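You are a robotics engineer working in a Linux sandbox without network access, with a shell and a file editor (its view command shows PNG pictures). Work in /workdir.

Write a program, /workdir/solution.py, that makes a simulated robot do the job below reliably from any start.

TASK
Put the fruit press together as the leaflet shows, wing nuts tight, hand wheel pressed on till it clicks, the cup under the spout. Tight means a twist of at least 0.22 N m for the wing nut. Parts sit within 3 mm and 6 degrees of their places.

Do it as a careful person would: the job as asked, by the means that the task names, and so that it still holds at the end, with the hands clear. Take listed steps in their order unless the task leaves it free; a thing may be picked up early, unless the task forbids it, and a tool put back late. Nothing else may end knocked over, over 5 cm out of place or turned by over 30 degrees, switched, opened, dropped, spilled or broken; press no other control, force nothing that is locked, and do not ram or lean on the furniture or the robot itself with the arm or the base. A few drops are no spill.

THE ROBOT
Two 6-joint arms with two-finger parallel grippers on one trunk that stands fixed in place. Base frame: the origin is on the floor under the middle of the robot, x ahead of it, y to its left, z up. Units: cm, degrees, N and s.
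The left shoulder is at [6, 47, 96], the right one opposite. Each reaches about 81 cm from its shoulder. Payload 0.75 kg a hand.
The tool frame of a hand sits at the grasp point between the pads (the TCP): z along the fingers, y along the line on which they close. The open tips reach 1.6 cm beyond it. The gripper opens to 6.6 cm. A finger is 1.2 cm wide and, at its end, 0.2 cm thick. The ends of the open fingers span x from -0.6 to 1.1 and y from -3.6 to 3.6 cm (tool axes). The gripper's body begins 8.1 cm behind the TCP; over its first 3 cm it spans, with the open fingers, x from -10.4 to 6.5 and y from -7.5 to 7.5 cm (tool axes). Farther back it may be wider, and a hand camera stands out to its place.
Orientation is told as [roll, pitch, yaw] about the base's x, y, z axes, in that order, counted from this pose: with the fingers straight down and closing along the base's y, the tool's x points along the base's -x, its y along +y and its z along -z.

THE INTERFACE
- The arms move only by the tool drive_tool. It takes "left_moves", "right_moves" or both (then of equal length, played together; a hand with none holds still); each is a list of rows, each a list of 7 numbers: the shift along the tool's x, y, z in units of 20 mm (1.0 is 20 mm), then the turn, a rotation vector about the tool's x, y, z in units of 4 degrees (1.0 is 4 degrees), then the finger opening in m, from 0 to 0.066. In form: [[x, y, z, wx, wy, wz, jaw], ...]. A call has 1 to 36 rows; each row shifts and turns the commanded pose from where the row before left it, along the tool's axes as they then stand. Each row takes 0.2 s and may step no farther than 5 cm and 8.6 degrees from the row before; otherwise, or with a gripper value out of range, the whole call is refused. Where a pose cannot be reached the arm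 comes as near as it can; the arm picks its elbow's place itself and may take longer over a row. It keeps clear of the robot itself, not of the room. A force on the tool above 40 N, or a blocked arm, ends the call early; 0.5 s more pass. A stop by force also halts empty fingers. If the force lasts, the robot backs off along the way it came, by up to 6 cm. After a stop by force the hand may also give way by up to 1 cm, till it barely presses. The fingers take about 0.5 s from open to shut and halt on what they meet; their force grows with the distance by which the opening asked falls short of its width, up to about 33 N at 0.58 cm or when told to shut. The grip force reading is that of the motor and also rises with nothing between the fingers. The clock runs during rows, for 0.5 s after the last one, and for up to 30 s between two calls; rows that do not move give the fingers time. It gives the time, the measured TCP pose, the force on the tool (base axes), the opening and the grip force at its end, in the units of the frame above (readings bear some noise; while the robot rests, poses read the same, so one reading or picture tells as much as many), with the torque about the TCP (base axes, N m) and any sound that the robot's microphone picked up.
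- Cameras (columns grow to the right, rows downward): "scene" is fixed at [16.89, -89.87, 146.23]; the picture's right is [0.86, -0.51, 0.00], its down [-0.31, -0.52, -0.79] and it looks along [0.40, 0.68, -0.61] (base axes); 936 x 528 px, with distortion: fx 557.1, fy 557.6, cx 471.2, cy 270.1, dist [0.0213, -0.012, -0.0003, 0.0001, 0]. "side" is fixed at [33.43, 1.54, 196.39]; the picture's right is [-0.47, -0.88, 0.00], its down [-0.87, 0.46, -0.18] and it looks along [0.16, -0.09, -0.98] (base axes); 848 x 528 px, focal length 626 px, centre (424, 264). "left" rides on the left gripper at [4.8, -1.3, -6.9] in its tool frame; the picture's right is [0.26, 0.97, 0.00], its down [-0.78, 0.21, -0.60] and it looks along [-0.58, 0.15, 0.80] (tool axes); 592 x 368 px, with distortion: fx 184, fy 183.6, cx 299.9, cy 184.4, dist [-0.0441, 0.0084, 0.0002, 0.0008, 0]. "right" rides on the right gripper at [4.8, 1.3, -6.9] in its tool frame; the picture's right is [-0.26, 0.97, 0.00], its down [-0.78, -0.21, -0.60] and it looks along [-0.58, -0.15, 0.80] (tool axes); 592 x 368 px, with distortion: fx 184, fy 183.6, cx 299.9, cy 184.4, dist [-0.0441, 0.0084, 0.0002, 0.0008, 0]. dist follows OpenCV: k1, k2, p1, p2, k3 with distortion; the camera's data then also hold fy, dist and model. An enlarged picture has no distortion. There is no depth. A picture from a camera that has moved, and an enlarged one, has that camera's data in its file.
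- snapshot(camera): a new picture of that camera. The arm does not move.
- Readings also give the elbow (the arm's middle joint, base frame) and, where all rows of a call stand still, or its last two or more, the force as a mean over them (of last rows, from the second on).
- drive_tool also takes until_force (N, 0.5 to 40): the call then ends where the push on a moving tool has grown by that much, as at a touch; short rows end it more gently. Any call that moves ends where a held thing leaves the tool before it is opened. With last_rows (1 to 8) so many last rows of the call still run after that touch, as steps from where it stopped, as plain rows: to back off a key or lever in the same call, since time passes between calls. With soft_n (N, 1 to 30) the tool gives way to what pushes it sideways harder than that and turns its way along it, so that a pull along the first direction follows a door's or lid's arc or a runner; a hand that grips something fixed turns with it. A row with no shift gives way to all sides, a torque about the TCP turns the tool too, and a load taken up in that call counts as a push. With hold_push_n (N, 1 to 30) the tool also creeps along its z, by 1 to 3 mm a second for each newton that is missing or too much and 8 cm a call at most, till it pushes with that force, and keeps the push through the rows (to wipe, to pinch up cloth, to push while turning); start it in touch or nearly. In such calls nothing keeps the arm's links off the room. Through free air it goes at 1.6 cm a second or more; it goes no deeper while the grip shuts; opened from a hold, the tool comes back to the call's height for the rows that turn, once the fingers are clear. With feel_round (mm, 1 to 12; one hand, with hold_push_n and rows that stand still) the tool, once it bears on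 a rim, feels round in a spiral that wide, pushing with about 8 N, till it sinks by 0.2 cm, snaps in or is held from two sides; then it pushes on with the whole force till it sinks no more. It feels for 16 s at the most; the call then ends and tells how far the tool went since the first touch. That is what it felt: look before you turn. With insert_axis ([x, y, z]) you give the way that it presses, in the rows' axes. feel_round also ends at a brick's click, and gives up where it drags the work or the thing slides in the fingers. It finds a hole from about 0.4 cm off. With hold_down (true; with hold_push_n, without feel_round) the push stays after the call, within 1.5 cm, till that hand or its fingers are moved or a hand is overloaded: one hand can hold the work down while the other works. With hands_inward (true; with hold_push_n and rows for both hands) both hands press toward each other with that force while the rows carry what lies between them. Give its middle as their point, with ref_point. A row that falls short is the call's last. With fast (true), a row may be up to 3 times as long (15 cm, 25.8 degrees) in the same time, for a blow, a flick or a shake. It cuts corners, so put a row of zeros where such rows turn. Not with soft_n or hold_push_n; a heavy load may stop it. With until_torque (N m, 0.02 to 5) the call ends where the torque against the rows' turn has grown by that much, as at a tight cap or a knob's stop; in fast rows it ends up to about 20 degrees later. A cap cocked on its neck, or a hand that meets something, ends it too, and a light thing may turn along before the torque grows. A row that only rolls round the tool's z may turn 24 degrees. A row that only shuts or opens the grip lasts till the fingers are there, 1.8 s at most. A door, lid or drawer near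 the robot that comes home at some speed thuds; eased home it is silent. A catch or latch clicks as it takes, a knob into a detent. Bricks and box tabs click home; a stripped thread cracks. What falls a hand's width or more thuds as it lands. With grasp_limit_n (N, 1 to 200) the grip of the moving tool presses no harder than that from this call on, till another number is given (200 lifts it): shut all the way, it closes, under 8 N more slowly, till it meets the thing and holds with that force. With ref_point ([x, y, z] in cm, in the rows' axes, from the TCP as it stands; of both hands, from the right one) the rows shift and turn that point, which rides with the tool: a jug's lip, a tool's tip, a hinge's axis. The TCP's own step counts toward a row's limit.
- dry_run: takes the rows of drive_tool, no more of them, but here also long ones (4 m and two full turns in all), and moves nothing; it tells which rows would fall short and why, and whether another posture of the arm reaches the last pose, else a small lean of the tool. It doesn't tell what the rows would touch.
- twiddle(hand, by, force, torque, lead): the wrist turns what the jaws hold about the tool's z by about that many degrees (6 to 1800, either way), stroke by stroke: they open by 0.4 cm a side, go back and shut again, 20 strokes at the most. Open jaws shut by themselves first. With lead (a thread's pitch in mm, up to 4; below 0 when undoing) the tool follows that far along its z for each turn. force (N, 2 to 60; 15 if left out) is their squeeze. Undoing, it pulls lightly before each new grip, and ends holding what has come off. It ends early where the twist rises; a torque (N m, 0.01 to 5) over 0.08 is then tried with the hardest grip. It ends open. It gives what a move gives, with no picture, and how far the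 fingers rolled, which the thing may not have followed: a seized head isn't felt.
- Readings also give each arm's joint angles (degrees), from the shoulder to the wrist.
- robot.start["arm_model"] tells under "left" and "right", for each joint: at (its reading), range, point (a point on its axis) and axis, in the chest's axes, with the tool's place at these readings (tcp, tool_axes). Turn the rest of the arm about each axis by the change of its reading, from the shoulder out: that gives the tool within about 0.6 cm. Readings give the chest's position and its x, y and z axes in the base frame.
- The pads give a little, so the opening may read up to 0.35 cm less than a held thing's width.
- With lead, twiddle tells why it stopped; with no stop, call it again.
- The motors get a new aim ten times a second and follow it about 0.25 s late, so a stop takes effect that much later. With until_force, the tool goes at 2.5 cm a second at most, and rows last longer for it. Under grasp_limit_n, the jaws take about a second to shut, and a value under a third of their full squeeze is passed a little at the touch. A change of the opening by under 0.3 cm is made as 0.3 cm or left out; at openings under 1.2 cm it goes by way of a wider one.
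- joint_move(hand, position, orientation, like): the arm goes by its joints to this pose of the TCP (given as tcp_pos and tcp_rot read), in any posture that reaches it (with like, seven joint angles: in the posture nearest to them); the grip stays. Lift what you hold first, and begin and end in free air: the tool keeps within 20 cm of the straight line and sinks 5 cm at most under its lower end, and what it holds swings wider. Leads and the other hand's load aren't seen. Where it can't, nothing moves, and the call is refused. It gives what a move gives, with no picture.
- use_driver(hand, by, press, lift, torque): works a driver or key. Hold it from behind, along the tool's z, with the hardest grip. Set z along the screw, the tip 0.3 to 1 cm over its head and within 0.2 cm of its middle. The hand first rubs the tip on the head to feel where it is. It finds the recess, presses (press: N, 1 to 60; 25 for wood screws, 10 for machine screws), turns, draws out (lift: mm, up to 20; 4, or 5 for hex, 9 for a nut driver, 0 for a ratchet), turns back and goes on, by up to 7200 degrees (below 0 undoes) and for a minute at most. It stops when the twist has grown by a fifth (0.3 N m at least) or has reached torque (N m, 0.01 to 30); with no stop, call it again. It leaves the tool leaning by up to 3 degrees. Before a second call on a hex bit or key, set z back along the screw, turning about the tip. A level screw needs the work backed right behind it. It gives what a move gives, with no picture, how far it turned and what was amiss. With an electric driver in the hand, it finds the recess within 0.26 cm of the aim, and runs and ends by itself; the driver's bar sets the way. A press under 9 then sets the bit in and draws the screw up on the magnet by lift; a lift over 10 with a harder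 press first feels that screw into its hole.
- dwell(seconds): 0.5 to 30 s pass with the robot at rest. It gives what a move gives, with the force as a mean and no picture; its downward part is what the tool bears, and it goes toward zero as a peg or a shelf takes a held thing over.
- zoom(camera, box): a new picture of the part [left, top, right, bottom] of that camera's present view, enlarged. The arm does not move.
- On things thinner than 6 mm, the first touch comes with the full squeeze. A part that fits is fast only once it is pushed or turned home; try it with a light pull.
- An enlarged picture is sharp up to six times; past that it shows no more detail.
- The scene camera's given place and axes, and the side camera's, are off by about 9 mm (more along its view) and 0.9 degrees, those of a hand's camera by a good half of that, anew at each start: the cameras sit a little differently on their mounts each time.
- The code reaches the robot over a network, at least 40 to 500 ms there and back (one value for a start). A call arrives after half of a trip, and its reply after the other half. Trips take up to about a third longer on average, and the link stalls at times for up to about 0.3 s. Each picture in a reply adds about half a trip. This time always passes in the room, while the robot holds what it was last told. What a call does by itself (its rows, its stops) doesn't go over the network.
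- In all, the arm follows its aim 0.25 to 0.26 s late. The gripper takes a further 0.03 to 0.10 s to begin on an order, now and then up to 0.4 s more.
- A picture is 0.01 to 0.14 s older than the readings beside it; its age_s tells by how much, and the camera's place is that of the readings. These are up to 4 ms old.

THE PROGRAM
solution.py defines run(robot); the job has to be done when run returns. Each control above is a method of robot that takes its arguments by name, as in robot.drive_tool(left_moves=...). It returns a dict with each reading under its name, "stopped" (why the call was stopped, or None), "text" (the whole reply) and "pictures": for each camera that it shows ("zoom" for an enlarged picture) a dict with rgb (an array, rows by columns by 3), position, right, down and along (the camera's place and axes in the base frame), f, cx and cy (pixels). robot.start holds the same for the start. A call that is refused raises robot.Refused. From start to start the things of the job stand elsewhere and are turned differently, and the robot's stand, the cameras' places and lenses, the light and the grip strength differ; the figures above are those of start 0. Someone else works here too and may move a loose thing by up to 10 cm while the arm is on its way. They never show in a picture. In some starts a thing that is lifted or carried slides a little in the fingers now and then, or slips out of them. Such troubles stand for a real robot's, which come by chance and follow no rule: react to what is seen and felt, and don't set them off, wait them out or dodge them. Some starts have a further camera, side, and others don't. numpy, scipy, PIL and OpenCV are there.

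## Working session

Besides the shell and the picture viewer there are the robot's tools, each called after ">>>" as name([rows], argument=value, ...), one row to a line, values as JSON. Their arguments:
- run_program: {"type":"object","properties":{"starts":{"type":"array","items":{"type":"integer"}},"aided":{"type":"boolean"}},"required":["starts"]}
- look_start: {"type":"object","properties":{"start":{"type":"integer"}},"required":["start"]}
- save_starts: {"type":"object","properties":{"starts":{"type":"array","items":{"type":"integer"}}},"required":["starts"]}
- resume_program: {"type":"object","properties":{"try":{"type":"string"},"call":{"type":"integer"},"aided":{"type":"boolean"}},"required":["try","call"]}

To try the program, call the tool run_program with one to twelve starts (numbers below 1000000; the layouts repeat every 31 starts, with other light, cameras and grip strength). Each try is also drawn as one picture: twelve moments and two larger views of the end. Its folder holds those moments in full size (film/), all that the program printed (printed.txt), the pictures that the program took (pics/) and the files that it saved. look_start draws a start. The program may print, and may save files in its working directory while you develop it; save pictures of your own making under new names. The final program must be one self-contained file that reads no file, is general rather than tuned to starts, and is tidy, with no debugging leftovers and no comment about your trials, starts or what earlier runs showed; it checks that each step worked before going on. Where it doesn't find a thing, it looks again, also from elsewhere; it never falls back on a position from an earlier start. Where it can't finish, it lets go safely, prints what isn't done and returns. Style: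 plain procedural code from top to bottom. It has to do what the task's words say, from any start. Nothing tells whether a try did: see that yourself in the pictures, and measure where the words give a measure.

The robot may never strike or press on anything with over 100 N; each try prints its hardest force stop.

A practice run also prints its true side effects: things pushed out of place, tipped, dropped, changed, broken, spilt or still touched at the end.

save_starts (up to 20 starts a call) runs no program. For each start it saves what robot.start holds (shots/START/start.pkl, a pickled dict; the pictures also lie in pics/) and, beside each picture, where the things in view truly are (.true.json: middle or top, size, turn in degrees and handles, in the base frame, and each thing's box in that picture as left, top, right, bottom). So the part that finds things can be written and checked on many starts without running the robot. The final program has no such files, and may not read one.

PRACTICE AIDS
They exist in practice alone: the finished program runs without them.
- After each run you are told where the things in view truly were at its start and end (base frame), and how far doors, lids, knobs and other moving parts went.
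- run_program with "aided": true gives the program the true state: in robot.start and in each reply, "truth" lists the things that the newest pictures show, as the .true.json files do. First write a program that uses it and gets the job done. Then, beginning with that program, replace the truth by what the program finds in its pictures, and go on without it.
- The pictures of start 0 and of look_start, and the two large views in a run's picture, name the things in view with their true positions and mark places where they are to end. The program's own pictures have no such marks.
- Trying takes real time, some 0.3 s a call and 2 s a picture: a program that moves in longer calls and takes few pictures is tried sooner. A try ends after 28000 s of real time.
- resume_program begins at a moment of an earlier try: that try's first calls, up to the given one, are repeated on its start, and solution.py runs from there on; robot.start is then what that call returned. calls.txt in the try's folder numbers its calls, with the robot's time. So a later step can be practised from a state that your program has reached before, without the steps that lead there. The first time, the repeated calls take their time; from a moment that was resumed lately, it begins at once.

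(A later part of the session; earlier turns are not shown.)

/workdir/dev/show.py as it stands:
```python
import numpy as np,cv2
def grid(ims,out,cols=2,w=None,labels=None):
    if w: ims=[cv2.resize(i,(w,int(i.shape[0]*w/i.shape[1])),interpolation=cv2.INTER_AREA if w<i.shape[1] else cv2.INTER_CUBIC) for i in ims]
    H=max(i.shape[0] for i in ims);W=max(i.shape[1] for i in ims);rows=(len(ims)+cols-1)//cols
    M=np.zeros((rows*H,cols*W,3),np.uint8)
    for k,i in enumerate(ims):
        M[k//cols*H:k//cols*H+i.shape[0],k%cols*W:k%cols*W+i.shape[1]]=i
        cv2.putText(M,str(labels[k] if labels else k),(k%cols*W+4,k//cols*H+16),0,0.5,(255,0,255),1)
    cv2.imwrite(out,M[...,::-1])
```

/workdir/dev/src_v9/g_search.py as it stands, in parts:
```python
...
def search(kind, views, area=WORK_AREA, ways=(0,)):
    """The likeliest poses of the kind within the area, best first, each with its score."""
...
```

```bash
cd /workdir/dev; cat src/h_plan.py | sed -n 261,500p; cat full.py
```

```text
        if best is NO_WAY or count == 5 and best.cost > best_move(things[0], [target]).cost + 8:
            puts = choices(things[0], [target], count=count)
            for thing, source in sorted(sources, key=lambda s: best_move(s[0], s[1:]).cost)[:2] if puts else []:
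                best = min(best, relay(thing, source, target, puts, best.cost), key=lambda move: move.cost)
    return best


def aside_move(thing, kept_free=()):
    """A move to a place on the table from where the part can be fetched when the press stands built round it."""
    target = thing.kind.seat()
    for count, daring in ((5, 0), (40, 0), (40, 0.25), (40, 0.5), (40, 0.75)):
        source, puts = resting_spot(thing.kind, place(thing), daring=daring), choices(thing, [target], count=count)
        move = relay(thing, source, target, puts, np.inf, [(BUILT, place(world.base)), *kept_free]) if puts else NO_WAY
        if move is not NO_WAY:
            break
    return move


def shoving_move(thing, point, shift):
    """The move by which the shut fingertips push that point of the thing through the shift."""
    T, ray = place(thing), point - np.outer(np.arange(0, 14, 0.1), unit(shift))
    behind = ray[np.nonzero(distance(thing.kind, apply(inverse(T), ray)) < 0.8)[0].max()]
    pokes = [g for a in range(0, 360, 6) for g in grips(behind, 0, TILTS, a, 1.5, spare=0, floor=TABLE + 0.3, frame=inverse(T))]
    return best_move(thing, [spot([T], np.outer([0.5, 1], shift + 0.7 * unit(shift)), grips=pokes, daring=0.2)])


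def within_grasp(thing, T, limit=np.inf):
    """Whether the fingers could get round the thing at that pose, with only the press in their way."""
    where = resting_spot(thing.kind, T, daring=0.5)
    where.known['others'] = scenery(shapes_of([world.base]) + room())
    return best_move(thing, [where], limit) is not NO_WAY


def raking_move(thing):
    """A move in which the foot of a stave sweeps the thing along the table, to where it can be grasped."""
    T, best = place(thing), NO_WAY
    others, own = scenery(shapes_of([t for t in world.things if t is not thing])), scenery(shapes_of([thing]))
    for yaw in range(0, 360, 15):
        behind = at(*apply(T, thing.kind.middle)[:2], TABLE, yaw) @ at(y=-thing.kind.radius - 1.3)
        shift = behind[:3, 1] * 7.5

        def slides(kind, start):
            return clearance([(kind, shifted(start, shift * share)) for share in (0, 0.3, 0.6, 1)], others, 0.5) > 0.3

        if slides(thing.kind, shifted(T, shift / 7)) and within_grasp(thing, shifted(T, shift * 0.8), 8):
            places = [behind @ pose(turns(0, -ahead) @ turns(1, aside)) @ S for ahead in (0, 15, 30, 45) for aside in range(-30, 31, 10) for S in HALVES]
            places = [shifted(S, Z * (TABLE + 0.3 - apply(S, STAVE.skin)[:, 2].min())) for S in places]
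            places = [S for S in places if slides(STAVE, S) and clearance([(STAVE, S)], own, 0.5) > 0.2]
            if places:
                target = spot(places, [Z * 1.5, Z * 3], np.array([6 * abs(S[2, 0]) for S in places]), swings=[at(*shift / 2), at(*shift)],
                              finish=partial(rake, thing, shift))
                later = min(best_move(thing, [resting_spot(thing.kind, shifted(T, shift * 0.7))]).cost, 20)
                for stave in loose(STAVE):
                    move = best_move(stave, [target, resting_spot(STAVE, place(stave))], best.cost - later)
                    if move is not NO_WAY:
                        best, move.cost = move, move.cost + later
    return best


def small_parts():
    return [thing for thing in world.things if thing.kind in (SLEEVE, NUT, WHEEL, CUP) and not thing.seated]


def rescuing_move(kind):
    """A move that takes a part which is needed later from where the growing press would shut it in."""
    for thing in small_parts() if kind in (STRAINER, STAVE) else []:
        if norm(gap(place(thing), place(world.base))[:2]) < 25:
            later = best_move(thing, [resting_spot(thing.kind, place(thing), [(BUILT, place(world.base))])])
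            if later.cost > 7 and later.cost >= best_move(thing, [resting_spot(thing.kind, place(thing))]).cost + 3:
                move = aside_move(thing) if within_grasp(thing, place(thing)) else raking_move(thing)
                if move is not NO_WAY:
                    return move
    return NO_WAY


def clearing_move(things, seat_for):
    """A move that takes away another part which leaves the things no room."""
    places = [place(things[0])[:3, 3], place(world.base)[:3, 3] * [1, 0, 1] - X * 16]
    for other in sorted(set(small_parts()) - set(things), key=lambda other: norm(place(other)[:3, 3] - places).min())[:5]:
        world.things.remove(other)
        wish = next_move(things, seat_for())
        world.things.append(other)
        if wish is not NO_WAY:
            move = aside_move(other, [(ELBOW_ROOM, at(*stance.spot.places[0][:2, 3], TABLE)) for stance in (wish.take, wish.put)])
            if move is not NO_WAY:
                return move
    return NO_WAY


def moving_shapes(arm, q):
    shapes = arm_shapes(arm, q, arm.opening)
    return shapes[:5] + ([(arm.held.kind, tool_at(arm, q) @ own_pose(arm.held))] if arm.held else [])


def hindrances(arm):
    other = world.arms[arm is world.arms[0]]
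    return scenery(shapes_of([t for t in world.things if t is not arm.held]) + room() +
                   arm_shapes(other, true_joints(other), other.opening))


def raised(arm, q, height):
    """The posture with the tool at least that high, drawn in as far as the arm's length calls for."""
    T = tool_at(arm, q)
    T[2, 3] = max(T[2, 3], height)
    wrist = T[:3, 3] - T[:3, 2] * HAND - arm.shoulder
    too_far = norm(wrist[:2]) - np.sqrt(max(58.5 ** 2 - wrist[2] ** 2, 100))
    T[:2, 3] -= unit(wrist[:2]) * max(too_far, 0)
    return np.clip(joints_for(arm, T, q), LOWEST + world.x[arm.error], HIGHEST + world.x[arm.error])


def open_air(arm, start, others):
    """The nearest posture well clear of everything that the tool can go to in a straight line."""
    T, least = tool_at(arm, start), clearance(moving_shapes(arm, start), others, ROOMY)
    inward = unit((arm.shoulder - T[:3, 3]) * [1, 1, 0])
    ways = [Z, -T[:3, 2], Z - T[:3, 2], 3 * Z + inward, Z + inward] + [apply(at(yaw=a), inward + Z / 2) for a in range(0, 360, 40)]
    best, cost = start, 12 * (ROOMY - least)
    for way in ways:
        q, worst = start, least
        for length in np.arange(1.0, min(cost, 14)):
            last, q = q, joints_for(arm, shifted(T, unit(way) * length), q)
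            room = clearance(moving_shapes(arm, q), others, ROOMY)
            worst = min(worst, room)
            if excess(arm, q) > excess(arm, last) or np.abs(q - last).max() > 25 or worst < min(least - 0.15, 0.5):
                break
            if length + 12 * (ROOMY - room) + 8 * (least - worst) < cost:
                best, cost = q, length + 12 * (ROOMY - room) + 8 * (least - worst)
    return best


def joint_path(a, b, steps):
    """Postures from a to b. Where the wrist passes through straight the forearm can't be steered, so it stops rolling."""
    shares = np.linspace(0, 1, steps + 1)
    path = a + np.outer(shares, b - a)
    if a[4] * b[4] < 0:
        free = np.cumsum(np.r_[0, 0.02 + np.clip(np.abs(path[1:, 4] + path[:-1, 4]) / 16 - 1, 0, 1)])
        lag = (shares - free / free[-1]) * (b[3] - a[3])
        path += np.outer(lag, [0, 0, 0, -1, 0, 1])
    return path


def route(arm, start, goal, others):
    """Postures that lead from start to goal clear of everything: straight, over the top, or found by trial."""
    ends = [(tool_at(arm, q)[:3, 3], clearance(moving_shapes(arm, q), others, 2.0)) for q in (start, goal)]
    leeway = max(0.5, excess(arm, start), excess(arm, goal)) + 0.01

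    def passable(a, b, margin):
        steps = 2 + int(np.abs(b - a) @ REACHES / 2.5)
        if min(abs(a[4]), abs(b[4])) < 10 and abs(b[3] - a[3]) > 30 + 2 * abs(b[4] - a[4]) or a[4] * b[4] < 0 and abs(b[4] - a[4]) < 20 < abs(b[3] - a[3]):
            return False
        for q in joint_path(a, b, steps)[1:][world.random.permutation(steps)]:
            tcp = tool_at(arm, q)[:3, 3]
            need = min([margin] + [least - 0.4 + 0.06 * margin * norm(tcp - p) for p, least in ends])
            if excess(arm, q) > leeway or clearance(moving_shapes(arm, q), others, margin) < need:
                return False
        return True

    for margin in (2.5, 1.5):
        for way in [[]] + [[raised(arm, start, z), raised(arm, goal, z)] for z in (88, 94, 100, 106, 112, 120)]:
            stops = [start] + way + [goal]
            if all(passable(a, b, margin) for a, b in zip(stops, stops[1:])):
                return [b for a, b in zip(stops, stops[1:]) if np.abs(b - a).max() > 0.01]
    trees = [[start]], [[goal]]
    for k in range(800):
        own, aim = trees[k % 2], (start + goal + PARK) / 3 + world.random.normal(size=6) * 35
        path = min(own, key=lambda path: np.abs(path[-1] - aim) @ REACHES)
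        q = path[-1] + (aim - path[-1]) * min(world.random.uniform(3, 25) / (np.abs(aim - path[-1]) @ REACHES), 1)
        if passable(path[-1], q, 1.5):
            own.append(path + [q])
            rest = min(trees[1 - k % 2], key=lambda path: np.abs(path[-1] - q) @ REACHES)
            if passable(q, rest[-1], 1.5):
                left, stops = (own[-1] + rest[::-1])[::-1 if k % 2 else 1], []
                while len(left) > 1:
                    left = left[next(i for i in range(len(left) - 1, 0, -1) if i == 1 or passable(left[0], left[i], 1.5)):]
                    stops.append(left[0])
                return stops
    raise Setback('there is no free way for the arm')


# ---------------------------------------------------------------- where the parts belong

def seat(home, alike, rim, path=None, askew=((0, 0, 0, 0, 0),), anchor=None, **traits):
    """The spot of a part whose home lies that far under a rim. Rows of askew hold a rise, a turn and their cost."""
    anchor = anchor or world.base
    home = place(anchor) @ home
    return spot([home @ pose(rot(row[1:4]), Z * row[0]) @ S for row in askew for S in alike], path or [Z * (rim + 0.6) / 2, Z * (rim + 0.6)],
                np.repeat([row[4] for row in askew], len(alike)), homes=[home @ S for _ in askew for S in alike], rim=rim, anchor=anchor, **traits)


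def strainer_seat():
    return seat(at(z=TRAY_FLOOR), ROUND, POCKET_TOP - TRAY_FLOOR)


def hoop_seat():
    return seat(at(z=HOOP_HOME), ROUND, TRAY_FLOOR + STAVE_LENGTH - HOOP_HOME)


def sleeve_seat(side=1):
    return seat(at(0, side * POST_Y, COLUMN_TOP), ROUND, POST_TOP - COLUMN_TOP)


def yoke_seat():
    return seat(at(z=YOKE_HOME, yaw=90), HALVES, POST_TOP - YOKE_HOME - BEAM_LOW)


def cup_seat():
    return seat(at(PAD_X, 0, PAD_TOP), ROUND, 0, slide_out(-X * 2.6))


def pocket_seat(k, company=()):
    """Where the hand lacks reach or room, the stave goes in only part of the way or leaning inward."""
    askew = [(up, -inward, y, yaw, cost + abs(y) + 1.7 * abs(yaw)) for y in (0, -3, 3) for yaw in (0, -3, 3)
             for up, inward, cost in ((0, 0, 0), (0, 4, 1), (0, -4, 2), (0.8, 0, 1.4), (0.8, 4, 2.4), (0.8, 8, 4.5), (1.05, 12, 7), (1.15, 15, 10),
                                      (1.25, 18, 14), (1.33, 21, 19))]
    return seat(pocket(k), HALVES, POCKET_TOP - TRAY_FLOOR, askew=askew, deep_enough=0.8,
                company=[(STAVE, place(world.base) @ pocket(j)) for j in company if j != k])


def pocket(k):
    return at(yaw=18 + 36 * k) @ at(POCKET_RADIUS, 0, TRAY_FLOOR, 90)


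def pocket_order():
    """Far pockets come first, in the order in which their staves hinder each other least."""
    stave = Record(kind=STAVE)

    @lru_cache(maxsize=None)
    def effort(k, neighbours):
        return min(best_move(stave, [pocket_seat(k, neighbours)], 32).cost, 60) ** 2

    def total(order):
        return sum(effort(k, frozenset(order[:i]) & {(k + 1) % 10, (k - 1) % 10}) for i, k in enumerate(order))

    return min(permutations((0, 9, 1, 8)), key=total) + (2, 7, 3, 6, 4, 5)
# dev runner: the whole job with logs and checkpoints
import harness
from harness import *
from show import grid
def wrap_(name,before=None,after=None):
    f=G[name]
    def w(*a,**k):
        if before: before(*a,**k)
        r=f(*a,**k)
        if after: after(r,*a,**k)
        return r
    G[name]=w
def shots(p,r=3,cams=None,th=()):
    ims=[]
    for c in cams or world.cameras:
        if sees(c,ball(p,1.5))>0.1:
            v=take_view(c,ball(p,r));ims.append(draw(v,th) if th else v.rgb)
    if ims: grid(ims,f'shot_{DEV.n}.jpg',cols=2,w=700)
def truth_of(thing):
    c=apply(place(thing),thing.kind.middle)
    L=[t for t in DEV.truth or [] if thing.kind.name in t['name'] and 'centre' in t]
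    if not L: return ''
    t=min(L,key=lambda t:norm(np.array(t['centre'])-c));return f"truth{np.array(t['centre'])} est{c}"
def say(*a): log('SAY',*a);print(*a)
G['print']=say
wrap_('choose_move',after=lambda r,*a:(lambda m,last:log(f'MOVE {m.thing.kind.name} {m.arm.name} {gname(m.grip)} cost {m.cost:.1f}',place(m.thing)[:2,3],'direct' if last else f'relay {m.put.spot.places[0][:2,3]}','askew',np.round([m.put.spot.costs[m.put.index],lean(m.put.spot.places[m.put.index])],1),'gc',round(m.grip.cost,1),'open',m.take.opening,m.put.opening))(*r))
wrap_('hold',before=lambda arm,thing,grip:log('  held',arm.opening,gap(inverse(grip),inverse(tool_pose(arm))@place(thing))))
wrap_('peck',after=lambda r,m,*a:log('  peck',r,miss_of(m)))
wrap_('lower',after=lambda r,m:log('  lower',r,miss_of(m),DEV.reply[m.arm.name+'_ft_force']))
wrap_('inspect',after=lambda r,t,*p:log('  inspect',t.kind.name,(inverse(place(world.base))@place(t))[:3,3],f'lean {lean(place(t)):.1f}',err_of(t)))
def err_of(thing):
    B=place(world.base);N=at(*(np.round(B[:2,3]/5)*5),74);c=apply(N@inverse(B)@place(thing),thing.kind.middle)
    L=[t for t in DEV.truth or [] if thing.kind.name in t['name'] and 'centre' in t]
    if not L: return ''
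    t=min(L,key=lambda t:norm(np.array(t['centre'])-c));return f"err{c-t['centre']} tilt {t.get('tilt')}/{abs(wrap(lean(place(thing)),180)):.0f}"
wrap_('look_at_seat',after=lambda r,m,c:log('  seat look',r,*[v.camera.name for v in DEV.rec],'doubt',widest_doubt(m),err_of(m.thing)))
import io
DEV.rec=[]
_tv=G['take_view']
def tv_(camera,points=None):
    v=_tv(camera,points);DEV.rec.append(v);return v
G['take_view']=tv_
def slim(v): return Record(camera=v.camera.name,lens=v.lens,stance=v.stance,png=cv2.imencode('.png',v.rgb,[16,1])[1])
def recorded(name):
    f=G[name]
    def w(*a,**k):
        b=io.BytesIO();P_(b).dump(({k:v for k,v in vars(world).items()},[x for x in a if not(isinstance(x,list) and x and hasattr(x[0],'image'))]));n=DEV.n;DEV.rec=[]
        given=[v for x in a if isinstance(x,list) and x and hasattr(x[0],'image') for v in x]
        r=f(*a,**k)
        if DEV.rec and cfg.get('REC',True) and (name=='look' or DEV.step>1):
            os.makedirs('rec',exist_ok=True)
            st=[fr.name for fr in traceback.extract_stack() if fr.name not in('w','<lambda>')][-5:]
            with open(f'rec/{n}_{name}.pkl','wb') as o: P_(o).dump(dict(state=b.getvalue(),views=[slim(v) for v in DEV.rec],given=[slim(v) for v in given],truth=DEV.truth,stack=st,result=r,after=(world.x,np.diag(world.P).copy())))
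        return r
    G[name]=w
recorded('look');recorded('find')
class Slim(P_):
    pass
wrap_('reconsider',after=lambda r,t,v:t.kind is NUT and log('  nut pose',place(t)[:3,3],f'lean {lean(place(t)):.0f} roll {np.degrees(np.arcsin(place(t)[2,0])):.0f} yaw {heading(place(t)[:3,0]):.0f}'))
wrap_('start_thread',after=lambda r,*a:log('  thread',r))
wrap_('press_home',after=lambda r,*a:log('  click',r))
wrap_('lose',before=lambda t:log('  LOSE',t.kind.name,place(t)[:3,3]))
wrap_('locate',after=lambda r,t:log('  LOCATE',t.kind.name,r,place(t)[:3,3]))
wrap_('shove',before=lambda m:log('  SHOVE MOVE',m.arm.name,m.take.spot.path[-1]))
wrap_('rake',before=lambda *a:log('  RAKE MOVE'))
wrap_('peer_round',after=lambda r,t,*a:log('  PEER LOCATE',t.kind.name,r,place(t)[:3,3]))
wrap_('put_aside',before=lambda a:log('  PUT ASIDE'))
wrap_('swing',after=lambda r,arm,side,az,h,jaw,**k:DEV.swings.append(f'{az:.0f}:{r:.2f}' + (f'/{arm.opening:.2f}' if not jaw else 'o')))
DEV.swings=[]
def once(name):
    """finished top-level calls are remembered so that a resumed run skips them"""
    f=G[name]
    def w(*a,**k):
        if DEV.inside: return f(*a,**k)
        DEV.step+=1
        if DEV.step<=len(DEV.done): return DEV.done[DEV.step-1]
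        if DEV.step>DEV.stop: raise Stop
        DEV.inside=True
        try: r=f(*a,**k)
        finally:
            DEV.inside=False
            if DEV.swings: log('  swings',' '.join(DEV.swings));DEV.swings.clear()
        DEV.done.append(r)
        if name=='survey': inventory();log('lost',[t.kind.name for t in world.lost])
        checkpoint(f'{DEV.step} {name}',DEV.done)
        return r
    G[name]=w
class Stop(Exception): pass
DEV.step=0;DEV.done=[];DEV.inside=False;DEV.stop=999
for n in ('survey','pocket_order','install','tighten'): once(n)
cfg={};exec(open('/workdir/dev/cfg.py').read(),globals(),cfg)
def main(robot):
    if robot.start['t']>1:
        DEV.reply=robot.start
        G['set_up']=lambda r:None
        DEV.done=restore(cfg['CK'],robot)
    DEV.stop=cfg.get('STOP',999);DEV.fits=cfg.get('FITS',False)
    G['STEPS']=[(n,G[f.__name__] if f.__name__!='w' else f,*d) for n,f,*d in G['STEPS'] if not any(x in n for x in cfg.get('SKIP',()))]
    with suppress(Stop):
        if 'hook' in cfg: cfg['hook']()
        harness.run(robot)
def run(robot): guarded(main,robot)
```

```bash
cd /workdir/dev; cat sw.py; cat lg.py; python lg.py 054_start192 | grep -n -i "swings\|checkpoint\|CK" | cut -c1-1500 | tail -8
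```

```text
# sw.py run from to: tightening steps: azimuth, axis point of the tool against the post, force in tool axes
import sys,io,re
from harness import *
d=sorted(glob.glob('/workdir/runs/*'+sys.argv[1]))[-1];a,b=int(sys.argv[2]),int(sys.argv[3])
f=max([f for f in glob.glob(d+'/ck_*.pkl') if int(f[len(d)+4:-4])<=a],key=lambda f:int(f[len(d)+4:-4]));restore(f)
for l in open(d+'/readings.txt'):
    w=l.split();n=int(w[0])
    if a<=n<=b and 'tighten' in w[2]:
        arm=[x for x in world.arms if x.name[0]==w[3]][0]
        v=[np.array([float(x) for x in m.replace(',',' ').split()]) for m in re.findall(r'\[([^\]]*)\]',l)[:4]]
        T=pose(turns(2,v[1][2])@turns(1,v[1][1])@turns(0,v[1][0])@FINGERS_DOWN,v[0])
        q=backward(arm,T,NEUTRAL);T=tool_at(arm,q+world.x[arm.error])
        P=min([post_top(s) for s in (1,-1)],key=lambda P:norm(P[:3,3]-T[:3,3]));p=apply(inverse(T),P[:3,3])
        print(n,w[2].split('<')[0][:6],f'az{heading(-T[:3,2])%360:.0f} post(up,y,z) {PAD_X_OFFSET-p[0]:.2f} {p[1]:.2f} {p[2]:.2f}'.replace('up','x'),'F',(T[:3,:3].T@v[2]).round().astype(int),f'Tz {v[3][2]:.2f} gap',l.split(']')[4][:6].strip(),'elb %.0f'%q[2],'STOP'*('stopped' in l))
# usage: lg.py run from to [maxchars]  : condensed log between call numbers
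import sys,glob,re
d=sorted(glob.glob('/workdir/runs/*'+sys.argv[1]))[-1];a,b=(int(sys.argv[2]),int(sys.argv[3])) if len(sys.argv)>3 else (0,99999)
brief=len(sys.argv)<=3;out=[];last=None
for l in open(d+'/log.txt').read().split('\n'):
    m=re.match(r'\[(\d+)\]',l)
    if not m: 
        if l.strip(): out.append(l[:200])
        continue
    if not a<=int(m[1])<=b or ' search ' in l and 'S' not in sys.argv: continue
    if brief and not re.search('SAY|MOVE|LOSE|LOCATE|TEXT|REFUSED|END|Trace|ASIDE',l): continue
    l=re.sub(r'\(the readings are.*|; the commanded pose.*| open [\d. ]+$|trying again: ','',l);l=re.sub(r'\[ +','[',re.sub(' +',' ',l))
    if l==last: continue
    last=l;out.append(l[:190])
print(d,*out,sep='\n')
```

```bash
cd /workdir/dev; grep -n "swings\|checkpoint" /workdir/runs/054_start192/log.txt | cut -c1-200 | tail -8; grep "tighten" /workdir/runs/054_start192/readings.txt | awk '{print $1}' | sed -n '1p;$p'; grep "tighten" /workdir/runs/054_start192/readings.txt | grep stopped | cut -c1-330 | head -20
```

```text
308:[1252]   swings 183:-0.07o 165:0.13o 148:0.06o 130:0.08o 113:0.11o 95:0.11o 183:-0.13o 165:0.11/1.21 148:0.07/1.21 130:0.08/1.21 113:0.16/1.21 95:0.12/1.21 183:-0.11o 165:0.10/3.08 148:nan/1.07 18
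332:[1380]   swings 273:-0.08o 254:0.12o 235:0.05o 216:0.04o 197:0.06o 178:0.10o 159:0.15o 273:-0.10o 254:0.14/1.24 235:0.15/1.24 216:0.06/1.24 197:0.09/1.22 178:0.19/1.22 159:0.18/1.22 273:-0.07o 254
337:[1426]   swings 273:-0.15o 254:0.09o 235:0.07o 216:0.06o 197:0.04o 178:0.08o 159:0.10o 273:-0.12o 254:0.13/3.16 235:0.12/3.16 216:0.09/3.13 197:0.09/3.13 178:0.12/3.11 159:0.13/3.11 273:-0.11o 254
341:[1454]   swings 273:-0.12o 254:0.11o 235:0.10o 216:0.01o 197:0.06o 178:0.08o 159:0.20o 273:-0.11o 254:0.10/3.15 235:0.16/3.04 216:0.07/1.07 197:0.10/1.05 178:0.08/1.05 159:0.70/1.05
345:[1481]   swings 273:-0.10o 254:0.08o 235:0.08o 216:0.10o 197:-0.02o 178:0.08o 159:0.14o 273:-0.10o 254:0.12/3.15 235:0.10/3.13 216:0.09/3.13 197:0.05/3.11 178:0.17/3.11 159:0.73/3.11
350:[1517]   swings 273:-0.15o 254:0.09o 235:0.10o 216:0.04o 197:0.08o 178:0.09o 159:0.24o 273:-0.09o 254:0.10/1.22 235:0.12/1.22 216:0.08/1.22 197:0.09/1.22 178:0.13/1.22 159:0.45/1.22 273:-0.13o 254
993
1514
1015 1750.1 swing<tighten<fasten<run l [59.58, -1.81, 96.27] [166.9, -88.6, 158.3] F [15.9, -14.3, -0.2] [0.03, -0.11, 0.14] 1.07 stopped in row 5 (left hand): the force on the tool passed its limit at 44 N (the readings are from after the stop); the commanded pose is now the measured one
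1092 1901.7 swing<tighten<fasten<run l [59.41, -1.47, 96.09] [-148.6, -88.4, 121.3] F [-0.5, 1.2, 0.5] [-0.01, -0.02, -0.1] 1.19 stopped in row 5 (left hand): the force on the tool passed its limit at 40 N (the readings are from after the stop); the commanded pose is now the measured one
1121 1958.3 swing<tighten<fasten<run l [59.07, -1.53, 96.1] [-161.0, -88.8, 129.7] F [11.8, -9.7, -0.6] [0.15, -0.09, -0.16] 2.57 stopped in row 5 (left hand): the force on the tool passed its limit at 40 N (the readings are from after the stop); the commanded pose is now the measured one
1127 1968.2 swing<tighten<fasten<run l [58.67, -1.25, 95.84] [-148.0, -88.9, 112.6] F [11.5, -7.8, 0.4] [-0.17, -0.3, -0.04] 3.21 stopped in row 2 (left hand): the force on the tool passed its limit at 40 N (the readings are from after the stop); the commanded pose is now the measured one
1131 1975.7 swing<tighten<fasten<run l [59.94, -1.16, 95.9] [-147.7, -88.2, 132.5] F [5.8, -0.7, 0.7] [-0.08, 0.04, -0.06] 1.22 stopped in row 5 (left hand): the force on the tool passed its limit at 40 N (the readings are from after the stop); the commanded pose is now the measured one
1137 1986.0 swing<tighten<fasten<run l [58.43, -1.21, 95.73] [-126.5, -88.5, 85.1] F [14.1, -11.1, -0.4] [-0.13, -0.29, -0.05] 1.34 stopped in row 4 (left hand): the force on the tool passed its limit at 40 N (the readings are from after the stop); the commanded pose is now the measured one
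1151 2013.2 swing<tighten<fasten<run l [58.79, -1.23, 95.67] [-140.5, -88.7, 102.6] F [-0.5, 1.6, 0.9] [0.01, 0.07, -0.01] 2.21 stopped in row 3 (left hand): the force on the tool passed its limit at 40 N (the readings are from after the stop); the commanded pose is now the measured one
1156 2022.8 swing<tighten<fasten<run l [59.21, -1.45, 95.51] [-131.9, -88.9, 100.1] F [11.6, -8.4, -0.3] [-0.05, -0.25, -0.09] 1.21 stopped in row 5 (left hand): the force on the tool passed its limit at 40 N (the readings are from after the stop); the commanded pose is now the measured one
1188 2084.3 swing<tighten<fasten<run l [58.32, -2.21, 94.34] [-51.8, -87.0, -33.9] F [15.2, -9.5, 1.0] [0.12, -0.16, -0.24] 1.05 stopped in row 5 (left hand): the force on the tool passed its limit at 54 N (the readings are from after the stop); the commanded pose is now the measured one
1195 2097.5 swing<tighten<fasten<run l [58.0, -1.0, 94.8] [-53.5, -87.5, -15.3] F [-1.7, 0.2, 1.7] [-0.07, -0.03, 0.12] 1.48 stopped in row 5 (left hand): the held thing left the tool; the commanded pose is now the measured one
1373 2422.3 swing<tighten<fasten<run r [61.27, -20.99, 94.91] [84.1, -85.0, -105.8] F [-0.9, 1.3, 1.1] [0.12, 0.18, -0.09] 1.02 stopped in row 5 (right hand): the torque grew by the amount asked; the commanded pose is now the measured one
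1419 2507.4 swing<tighten<fasten<run r [61.12, -20.94, 94.76] [70.2, -85.3, -93.3] F [-2.5, -2.5, 1.2] [0.16, 0.33, 0.75] 1.05 stopped in row 5 (right hand): the torque grew by the amount asked; the commanded pose is now the measured one
1510 2670.7 swing<tighten<fasten<run r [61.14, -20.92, 94.74] [75.9, -84.8, -98.7] F [-3.1, -0.4, 2.3] [0.23, 0.68, 0.82] 1.04 stopped in row 5 (right hand): the torque grew by the amount asked; the commanded pose is now the measured one
```

```bash
cd /workdir/dev; python sw.py 054_start192 1005 1030; echo; python sw.py 054_start192 1086 1140
```

```text
1005 shut az183 post(x,y,z) -1.41 -0.06 -0.34 F [ -1 -11   9] Tz 0.01 gap 1.24 elb 37 
1006 swing az165 post(x,y,z) -1.38 -0.01 -0.42 F [ 4 -7 11] Tz 0.11 gap 1.21 elb 62 
1007 swing az147 post(x,y,z) -1.36 -0.01 -0.45 F [ 4 -2  6] Tz 0.07 gap 1.21 elb 72 
1008 swing az130 post(x,y,z) -1.36 -0.03 -0.43 F [-1 -1 -5] Tz 0.08 gap 1.21 elb 72 
1009 swing az112 post(x,y,z) -1.33 -0.03 -0.43 F [-1 -6 -9] Tz 0.16 gap 1.21 elb 62 
1010 swing az94 post(x,y,z) -1.37 -0.00 -0.41 F [ -2 -12  -7] Tz 0.12 gap 1.21 elb 35 
1011 set_ja az94 post(x,y,z) -1.22 0.00 -0.43 F [ 1 -1 -1] Tz -0.06 gap 5.2 elb 35 
1012 swing az182 post(x,y,z) -1.43 -0.16 -0.49 F [-2 12 -7] Tz -0.11 gap 5.2 elb 37 
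1013 shut az183 post(x,y,z) -1.44 -0.05 -0.37 F [-1  2 -2] Tz 0.06 gap 3.13 elb 35 
1014 swing az165 post(x,y,z) -1.44 -0.01 -0.49 F [ 5 -5  6] Tz 0.10 gap 3.08 elb 61 
1015 swing az147 post(x,y,z) -1.53 -0.07 -0.90 F [ 0 -3 21] Tz 0.14 gap 1.07 elb 70 STOP
1016 set_ja az147 post(x,y,z) -1.93 -0.15 -1.01 F [ 4  0 -1] Tz -0.03 gap 5.19 elb 70 
1017 swing az183 post(x,y,z) -3.42 0.28 -0.51 F [-3 12 -7] Tz -0.10 gap 5.19 elb 34 
1018 shut az183 post(x,y,z) -3.44 0.35 -0.52 F [-3 11 -7] Tz -0.15 gap 0.0 elb 32 
1019 swing az164 post(x,y,z) -2.88 0.82 -0.28 F [ 3 -7  9] Tz 0.08 gap 0.0 elb 61 
1020 swing az147 post(x,y,z) -2.81 1.08 -0.42 F [ 2 -3  5] Tz 0.12 gap 0.0 elb 71 
1021 swing az129 post(x,y,z) -2.82 1.14 -0.64 F [ -5  -6 -24] Tz 0.37 gap 0.0 elb 72 
1022 swing az111 post(x,y,z) -2.96 1.06 -0.98 F [ -5 -12 -19] Tz 0.37 gap 0.0 elb 62 
1023 swing az93 post(x,y,z) -3.03 0.93 -1.20 F [ -5 -18 -13] Tz 0.39 gap 0.0 elb 37 
1024 set_ja az93 post(x,y,z) -3.43 0.85 -1.40 F [ 1 -3 -1] Tz -0.07 gap 5.24 elb 36 
1025 swing az183 post(x,y,z) -2.48 0.07 -0.49 F [-2 11 -7] Tz -0.08 gap 5.24 elb 35 
1026 shut az183 post(x,y,z) -2.56 0.08 -0.50 F [-1 -7  5] Tz 0.04 gap 0.37 elb 34 
1027 swing az166 post(x,y,z) -2.53 0.11 -0.51 F [ 1 -2  0] Tz 0.10 gap 0.39 elb 61 
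1028 swing az148 post(x,y,z) -2.51 -0.01 -0.61 F [ 0  0 -1] Tz 0.05 gap 0.39 elb 71 
1029 swing az130 post(x,y,z) -2.48 -0.12 -0.72 F [-3 -1 -7] Tz 0.09 gap 0.39 elb 71 
1030 swing az113 post(x,y,z) -2.47 -0.16 -0.69 F [-3 -5 -6] Tz 0.10 gap 0.41 elb 61 

1086 swing az113 post(x,y,z) -1.30 0.10 -0.12 F [ 0  3 12] Tz 0.04 gap 2.79 elb 64 
1087 swing az96 post(x,y,z) -1.30 0.21 -0.73 F [-1  4 12] Tz -0.05 gap 1.39 elb 39 
1088 set_ja az97 post(x,y,z) -0.45 0.04 -0.44 F [ 4 12  8] Tz -0.14 gap 5.19 elb 41 
1089 swing az183 post(x,y,z) -1.26 -0.09 -0.44 F [-2 11 -7] Tz -0.06 gap 5.19 elb 36 
1090 shut az183 post(x,y,z) -1.23 -0.12 -0.48 F [-1  2  0] Tz 0.07 gap 2.98 elb 35 
1091 swing az164 post(x,y,z) -1.29 -0.26 -0.62 F [  4 -13  30] Tz 0.31 gap 1.85 elb 63 
1092 swing az154 post(x,y,z) -1.27 -0.01 -0.55 F [-1  1 -1] Tz -0.10 gap 1.19 elb 69 STOP
1093 set_ja az154 post(x,y,z) -1.27 0.02 -0.52 F [ 1 -2  5] Tz -0.05 gap 5.17 elb 69 
1094 swing az183 post(x,y,z) -1.12 -0.06 -0.64 F [-2 13 -8] Tz -0.09 gap 5.17 elb 34 
1095 shut az183 post(x,y,z) -1.04 -0.07 -0.72 F [-1 -5  3] Tz 0.08 gap 1.12 elb 33 
1096 swing az164 post(x,y,z) -1.05 -0.07 -0.71 F [  5 -13  23] Tz 0.22 gap 1.12 elb 61 
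1097 swing az147 post(x,y,z) -1.08 -0.05 -0.57 F [ 5 -5 28] Tz 0.15 gap 1.16 elb 71 
1098 swing az130 post(x,y,z) -1.07 -0.05 -0.43 F [ 0  2 16] Tz 0.05 gap 1.17 elb 72 
1099 swing az113 post(x,y,z) -1.05 -0.03 -0.37 F [-2  0  3] Tz 0.12 gap 1.22 elb 63 
1100 swing az95 post(x,y,z) -1.04 -0.03 -0.38 F [ -2 -11  -7] Tz 0.13 gap 1.22 elb 37 
1101 set_ja az96 post(x,y,z) -0.56 -0.14 -0.35 F [ 2 10  6] Tz -0.08 gap 5.22 elb 37 
1102 swing az183 post(x,y,z) -1.10 -0.08 -0.62 F [-3 13 -6] Tz -0.07 gap 5.22 elb 35 
1103 shut az183 post(x,y,z) -1.12 -0.06 -0.62 F [-2 12 -7] Tz -0.13 gap 3.15 elb 34 
1104 swing az165 post(x,y,z) -1.15 -0.06 -0.57 F [  6 -14  22] Tz 0.24 gap 3.13 elb 62 
1105 swing az147 post(x,y,z) -1.15 -0.04 -0.47 F [ 5 -6 32] Tz 0.10 gap 3.13 elb 72 
1106 swing az130 post(x,y,z) -1.12 -0.03 -0.26 F [ 0  1 18] Tz 0.04 gap 3.15 elb 72 
1107 swing az113 post(x,y,z) -1.13 -0.01 -0.25 F [-1  6 17] Tz 0.07 gap 3.15 elb 63 
1108 swing az95 post(x,y,z) -1.10 -0.01 -0.29 F [ -2 -10  -6] Tz 0.13 gap 3.15 elb 38 
1109 set_ja az96 post(x,y,z) -0.67 -0.12 -0.28 F [ 0 -3 -2] Tz -0.01 gap 5.25 elb 38 
1110 swing az183 post(x,y,z) -1.02 0.05 -0.49 F [-2 12 -7] Tz -0.04 gap 5.25 elb 34 
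1111 shut az183 post(x,y,z) -0.58 -0.09 -0.54 F [ 0  2 -1] Tz -0.04 gap 1.19 elb 34 
1112 swing az165 post(x,y,z) -0.65 -0.09 -0.43 F [  6 -12  23] Tz 0.20 gap 1.19 elb 62 
1113 swing az147 post(x,y,z) -0.65 -0.06 -0.22 F [ 7 -7 35] Tz 0.12 gap 1.26 elb 72 
1114 swing az130 post(x,y,z) -0.66 -0.01 0.11 F [0 0 9] Tz 0.09 gap 1.28 elb 74 
1115 swing az114 post(x,y,z) -0.69 -0.01 0.30 F [-1  1  7] Tz 0.13 gap 1.33 elb 65 
1116 swing az96 post(x,y,z) -0.69 -0.00 0.28 F [-1 -6 -3] Tz 0.19 gap 1.33 elb 42 
1117 set_ja az96 post(x,y,z) 0.22 -0.09 0.35 F [ 3 11  7] Tz -0.11 gap 5.24 elb 43 
1118 swing az183 post(x,y,z) -1.09 -0.08 -0.52 F [-1 13 -7] Tz -0.12 gap 5.24 elb 35 
1119 shut az183 post(x,y,z) -1.27 -0.03 -0.53 F [-3 12 -6] Tz -0.14 gap 3.04 elb 34 
1120 swing az164 post(x,y,z) -1.28 0.04 -0.34 F [  4 -11  20] Tz 0.14 gap 2.64 elb 63 
1121 swing az150 post(x,y,z) -1.32 0.09 -0.29 F [ 1 -3 15] Tz -0.16 gap 2.57 elb 71 STOP
1122 set_ja az150 post(x,y,z) -0.30 0.05 0.17 F [ 2 -3  9] Tz 0.06 gap 5.17 elb 73 
1123 swing az183 post(x,y,z) -0.99 0.17 -0.16 F [-2 11 -6] Tz -0.10 gap 5.17 elb 36 
1124 shut az183 post(x,y,z) -1.04 -0.05 -0.22 F [-1 10 -5] Tz -0.16 gap 3.18 elb 36 
1125 swing az164 post(x,y,z) -1.07 -0.07 -0.16 F [  4 -16  30] Tz 0.21 gap 3.16 elb 64 
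1126 swing az147 post(x,y,z) -1.08 -0.01 0.10 F [ 4 -5 35] Tz 0.05 gap 3.2 elb 74 
1127 swing az146 post(x,y,z) -1.09 -0.04 0.17 F [ 0  0 14] Tz -0.04 gap 3.21 elb 74 STOP
1128 set_ja az146 post(x,y,z) 0.01 -0.03 0.68 F [ 3 -2 10] Tz 0.00 gap 5.22 elb 76 
1129 swing az182 post(x,y,z) -0.97 0.06 -0.24 F [-2 12 -7] Tz -0.10 gap 5.22 elb 38 
1130 shut az182 post(x,y,z) -0.94 -0.26 -0.85 F [ 0 -7  9] Tz 0.24 gap 1.41 elb 36 
1131 swing az165 post(x,y,z) -1.01 -0.14 -0.92 F [-1  1  6] Tz -0.06 gap 1.22 elb 60 STOP
1132 set_ja az166 post(x,y,z) -0.26 -0.38 -0.70 F [ 3 -7  9] Tz -0.01 gap 5.24 elb 61 
1133 swing az183 post(x,y,z) -1.08 -0.04 -0.30 F [-2 12 -7] Tz -0.10 gap 5.24 elb 36 
1134 shut az183 post(x,y,z) -1.04 -0.07 -0.30 F [-1 -4  3] Tz -0.05 gap 1.24 elb 35 
1135 swing az165 post(x,y,z) -1.03 -0.03 -0.13 F [  4 -13  24] Tz 0.08 gap 1.22 elb 63 
1136 swing az148 post(x,y,z) -1.07 -0.03 0.22 F [ 3 -5 28] Tz 0.06 gap 1.29 elb 74 
1137 swing az141 post(x,y,z) -1.07 -0.03 0.34 F [ 0  0 18] Tz -0.05 gap 1.34 elb 76 STOP
1138 set_ja az141 post(x,y,z) -0.11 0.09 0.69 F [ 3 -2  8] Tz 0.05 gap 5.24 elb 77 
1139 swing az182 post(x,y,z) -0.97 0.06 -0.27 F [-3 11 -7] Tz -0.07 gap 5.24 elb 37 
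1140 shut az183 post(x,y,z) -0.36 -0.08 -0.43 F [-1 -2  1] Tz 0.04 gap 1.21 elb 36 
```

```bash
cd /workdir/dev; cat > t_stop.py <<'E'
import sys,re,glob,subprocess
for d in sorted(glob.glob('/workdir/runs/054_start*')):
    L=[l for l in open(d+'/readings.txt') if 'tighten' in l.split()[2]]
    if not L: continue
    ns=[int(l.split()[0]) for l in L]
    first=True;prev=None
    for i,l in enumerate(L):
        n=ns[i]
        if prev is not None and n-prev>3: first=True
        prev=n
        if 'stopped' in l and first:
            first=False
            why=re.search(r'hand\): (.{22})',l)
            z=lambda k: float(re.findall(r'\[([^\]]*)\]',L[k])[0].split(',')[2])
            nxt=[k for k in range(i+1,min(i+5,len(L))) if L[k].split()[2].startswith('swing')]
            if nxt: print(d[-8:],n,l.split()[2][:6],why and why[1],'dz %.2f'%(z(nxt[0])-z(i-1)))
E
python t_stop.py
```

```text
start191 944 swing< the held thing left th dz 1.17
start192 1015 swing< the force on the tool  dz 2.06
start199 1302 swing< the held thing left th dz 1.48
start199 1464 shut<t the held thing left th dz 0.44
start206 924 shut<t the held thing left th dz -0.48
start206 1118 shut<t the held thing left th dz -0.01
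start208 774 shut<t the held thing left th dz -0.04
start208 963 shut<t the held thing left th dz -0.30
start211 865 shut<t the held thing left th dz -0.24
start213 823 shut<t the held thing left th dz 0.00
start213 1192 swing< the held thing left th dz 0.45
start214 1132 shut<t the held thing left th dz 0.12
start215 1094 shut<t the held thing left th dz -0.13
start217 1113 swing< the held thing left th dz 2.34
start217 1371 swing< the held thing left th dz 1.54
```

```bash
cd /workdir/dev; python lg.py 054_start199 | head -70; python lg.py 054_start199 385 470 | cut -c1-170; cat rv.py
```

```text
/workdir/runs/054_start199
[54] MOVE cup left 36 cost 14.9 [65.46 8.39] relay [39.16 -12. ] askew [0. 0.] gc 7.8
[82] MOVE sleeve right 45 cost 12.7 [66.83 -6.19] relay [39.2 12. ] askew [0. 0.] gc 5.0
[116] MOVE strainer left 42 cost 1.4 [42.58 50.44] direct askew [0. 0.] gc 0.9
[153] MOVE stave left 58w cost 2.8 [50.3 38.87] direct askew [0. 0.] gc 1.8
[190] MOVE stave right 50w cost 2.2 [48.07 -39.09] direct askew [0. 0.1] gc 1.6
[258] MOVE stave right 74w cost 11.2 [48.83 -33.95] direct askew [7. 12.] gc 2.8
[301] MOVE stave left 33w cost 10.6 [50.63 23.27] direct askew [7. 12.] gc 1.9
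[340] SHOVE MOVE right [1.56 -2.01 -0. ]
[357] MOVE stave left 33 cost 2.8 [50.73 18.07] direct askew [0. 0.1] gc 1.7
[396] MOVE stave right 42^ cost 2.5 [47.3 -44.24] direct askew [0. 0.1] gc 0.9
[453] LOSE stave [54.49 -5.22 79.53]
[453] SAY the stave is not where it was put
[564] PEER LOCATE stave True [49.91 20.92 74.77]
[564] LOCATE stave True [49.91 20.92 74.77]
[564] MOVE stave right 42^ cost 2.7 [49.6 -28.81] direct askew [0. 0.1] gc 0.9
[628] MOVE stave right 42 cost 2.3 [50.37 -23.66] direct askew [0. 0.1] gc 0.9
[682] MOVE stave left 42 cost 2.4 [50.41 33.67] direct askew [0. 0.1] gc 0.9
[748] MOVE stave left 90w cost 8.1 [50.52 28.47] direct askew [2. 4.] gc 3.0
[782] TEXT drive_tool None heard: thud
[786] TEXT drive_tool None left hand out of reach, approached as far as the arm can: row 1 (row 1: the arm can't take that pose from this posture; short by 0.0 cm and 4.0 degrees)
[786] SAY the arm met something on its way
[799] MOVE stave left 33 cost 5.0 [49.88 20.94] direct askew [2.4 4.1] gc 0.7
[814] LOSE stave [49.78 21.55 74.92]
[814] SAY the fingers missed the stave
[826] LOCATE stave True [51. 41.3 74.49]
[826] MOVE stave left 74w cost 20.9 [51. 41.3] relay [38.92 28. ] askew [0. 0.] gc 2.8
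[839] SAY the fingers did not get round the stave
[841] MOVE stave left 58w cost 23.2 [51. 41.29] direct askew [5. 5.] gc 3.7
[856] SAY the fingers did not get round the stave
[858] MOVE stave left 90w cost 23.3 [51.01 41.02] relay [34.92 -18. ] askew [0. 0.] gc 2.5
[872] SAY the fingers did not get round the stave
[874] MOVE stave left 82w cost 29.8 [50.48 40.96] relay [34.92 -6. ] askew [0. 0.] gc 3.2
[893] LOSE stave [50.2 41.14 74.64]
[893] SAY the fingers missed the stave
[953] LOCATE stave True [43.74 -6.4 74.5 ]
[953] MOVE stave right 74w cost 16.7 [43.74 -6.4 ] direct askew [2. 3.9] gc 3.4
[968] TEXT drive_tool stopped in row 2 (right hand): the force on the tool passed its limit at 40 N 
[968] SAY the arm met something on its way
[970] MOVE stave right 66w^ cost 20.5 [43.71 -6.41] direct askew [2. 3.9] gc 3.5
[1010] MOVE hoop right 32 cost 6.6 [65.56 -29.65] direct askew [0. 0.1] gc 0.7
[1049] MOVE sleeve left 24 cost 1.6 [39.56 12.27] direct askew [0. 0.1] gc 0.5
[1082] MOVE sleeve left 66 cost 3.7 [42.9 20.01] direct askew [0. 0.1] gc 1.5
[1120] MOVE yoke left 42 cost 1.6 [63.8 30.68] direct askew [0. 0.1] gc 0.9
[1162] MOVE nut left 90w cost 3.4 [55.23 47.14] direct askew [0. 0.1] gc 0.0
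[1302] TEXT drive_tool stopped in row 5 (left hand): the held thing left the tool
[1315] TEXT drive_tool stopped in row 3 (left hand): the held thing left the tool
[1337] MOVE nut right 80w cost 4.2 [50.52 -13.11] direct askew [0. 0.1] gc 0.2
[1464] TEXT drive_tool stopped in row 4 (right hand): the held thing left the tool
[1483] TEXT drive_tool stopped in row 1 (right hand): the held thing left the tool
[1521] MOVE wheel right 50 cost 2.2 [34.19 -48.68] direct askew [0. 0.2] gc 1.1
[1533] TEXT drive_tool None right hand out of reach, approached as far as the arm can: row 1 (row 1: the arm would meet the robot's body; short by 0.3 cm and 1.0 degrees)
[1533] SAY the arm met something on its way
[1535] MOVE wheel right 50 cost 3.2 [34.18 -48.68] direct askew [0. 0.2] gc 1.1
[1574] TEXT drive_tool None heard: snap
[1585] MOVE cup right 24w^ cost 1.5 [38.91 -12.24] direct askew [0. 0.1] gc 0.5
[1617] END real 5448 cpu 1094
/workdir/runs/054_start199
[385] peck True [0.13 -0.04 -1.27]
[387] lower True [0.03 -0.05 -0.09] [-1.5, -1.0, 6.5]
[394] inspect stave [0.04 5.57 5.55] lean 0.5 err[0.04 -0.07 -0.05] tilt 1/0
[394] == CHECKPOINT 8 install real 1471 cpu 224 mem 333
[396] MOVE stave right 42^ cost 2.5 [47.3 -44.24] direct askew [0. 0.1] gc 0.9
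[408] held 0.89 [-0.16 0.24 -0.07 -0.56 -0.24 0.34]
[415] misfit right stave 52 q0.41 s2.4 [-0.22 0.03 0.27 -0. -2.05 0.45]
[415] seat look True right doubt [0.01 0.43 -0.03] err[0.93 -0.1 0.37] tilt 5/12
[421] misfit scene stave 143 q0.43 s6.0 [0.56 0.09 -0.36 0.08 -2.09 -0.02]
[421] seat look True scene right doubt [-0.01 -0.01 -0.05] err[1.01 0.22 -0.57] tilt 13/3
[424] peck True [-0.04 0.02 -0.68]
[428] lower False [-0.74 -0.54 -0.36] [2.5, 3.7, 13.4]
[433] misfit scene stave 154 q0.17 s3.7 [0.5 0.03 0.2 0.21 -4.59 0.65]
[433] seat look True scene right doubt [-0.11 -0.03 -0. ] err[1.13 0.21 -0.72] tilt 18/4
[436] misfit left stave 110 q0.27 s1.3 [-0.04 -0.01 0.07 -0.07 0.29 0.04]
[436] misfit left stave 110 q0.45 s4.0 [1.91 0.06 0.88 -0.61 -4. -0.67]
[436] seat look False left doubt [-1.53 -0.07 -0.15] err[1.08 0.24 -0.7 ] tilt 18/4
[439] seat look True left doubt [-0.04 0.21 0.09] err[2.85 0.23 0.33] tilt 18/6
[441] peck True [-0.31 0.3 -0.65]
[442] lower True [-0.25 0.24 -0.11] [4.4, 4.2, 8.4]
[450] misfit scene stave 173 q0.35 s4.3 [0.71 0.22 -0. -0.45 3.42 -1.94]
[450] misfit left stave 137 q0.36 s4.5 [-0.21 -0.02 -0.09 0.16 -0.88 2.43]
[450] misfit side stave 37 q0.18 s1.2 [-0.05 0.02 -0.02 0.17 -0.55 0.85]
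[450] misfit scene stave 173 q0.23 s3.3 [0.8 -0.84 0.34 5.09 4.96 18.7 ]
[450] misfit right stave 180 q0.45 s1.7 [0.64 0.14 0.23 -1.43 4.03 -5.32]
[450] misfit left stave 137 q0.42 s1.8 [-0.24 0.2 0.14 -4.46 -2.52 13.44]
[453] misfit right stave 127 q0.40 s4.7 [0.39 -0.66 -0.14 3.53 1.35 3.14]
[453] misfit right stave 127 q0.44 s1.8 [0.63 -0.6 -0.01 1.98 3.65 6.16]
[453] LOSE stave [54.49 -5.22 79.53]
[453] SAY the stave is not where it was put
[459] misfit side stave 96 q0.33 s1.6 [-0.02 -0.05 -0.02 -0.01 0.02 -0. ]
[460] misfit right stave 133 q0.32 s1.6 [0.62 0.65 0.01 0.01 0. -2.92]
[461] misfit right stave 132 q0.37 s2.6 [-0.92 0.73 0.01 0. -0. -2.81]
[465] misfit side stave 89 q0.27 s0.4 [-0.02 0.07 -0. 0. -0. 0.04]
[465] misfit side stave 104 q0.42 s1.4 [0.04 0.11 0. 0.02 -0.01 -0.32]
[467] misfit right stave 80 q0.57 s3.6 [1.11 -0.51 0.23 0.23 -0.24 -20.18]
# recorded looks: load_rec(path) restores the world before the look; usage: rv.py run from to [cols w] -> pics/tmp.jpg
from harness import *
from show import grid
import io
DEV.log=open('/dev/null','w');DEV.bad=False
def recs(run,a=0,b=99999,kind='*'):
    d=sorted(glob.glob('/workdir/runs/*'+run))[-1]
    return sorted([f for f in glob.glob(d+f'/rec/*_{kind}.pkl') if a<=int(os.path.basename(f).split('_')[0])<=b],key=lambda f:int(os.path.basename(f).split('_')[0]))
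def unslim(s):
    cam=next(c for c in world.cameras if c.name==s.camera);rgb=cv2.imdecode(s.png,1)
    v=G['_mv'](cam,dict(rgb=rgb,f=1,cx=0,cy=0));v.lens,v.stance,v.rgb,v.things,v.n=s.lens,s.stance,rgb,[],0;return v
def load_rec(f,views=True):
    r=Record(**U_(open(f,'rb')).load());w,r.args=U_(io.BytesIO(r.state)).load();vars(world).update(w);r.n=int(os.path.basename(f).split('_')[0]);r.name=f.split('/')[-3][9:]+':'+str(r.n)
    if views: r.views=[unslim(s) for s in r.views]
    return r
def dots(im,v,things,col):
    for t in things:
        P,D=visible_marks(t,v.camera,v.lens,v.stance,500)
        for u in project(v.lens,apply(inverse(place(v.camera,v.stance)),P)): cv2.circle(im,(int(u[0]*16),int(u[1]*16)),14,col,-1,cv2.LINE_AA,4)
if __name__=='__main__':
    ims=[];lab=[]
    for f in recs(sys.argv[1],int(sys.argv[2]),int(sys.argv[3])):
        r=load_rec(f);x0=world.x
        for v in r.views:
            if os.environ.get('K') and v.camera.name not in os.environ['K'].split(','): continue
            im=v.rgb.copy();th=[r.args[0]] if r.args[0].kind else []
            if not os.environ.get('RAW') and f.endswith('look.pkl'):
                world.x=x0;dots(im,v,th,(255,0,255));world.x=r.after[0];dots(im,v,th,(0,255,0))
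            ims.append(im);lab.append(f'{r.n} {v.camera.name} {r.stack[-2]} {r.result}')
    grid(ims[:12],'/workdir/pics/tmp.jpg',cols=int(sys.argv[4]) if len(sys.argv)>4 else 3,w=int(sys.argv[5]) if len(sys.argv)>5 else 500,labels=lab[:12])
```

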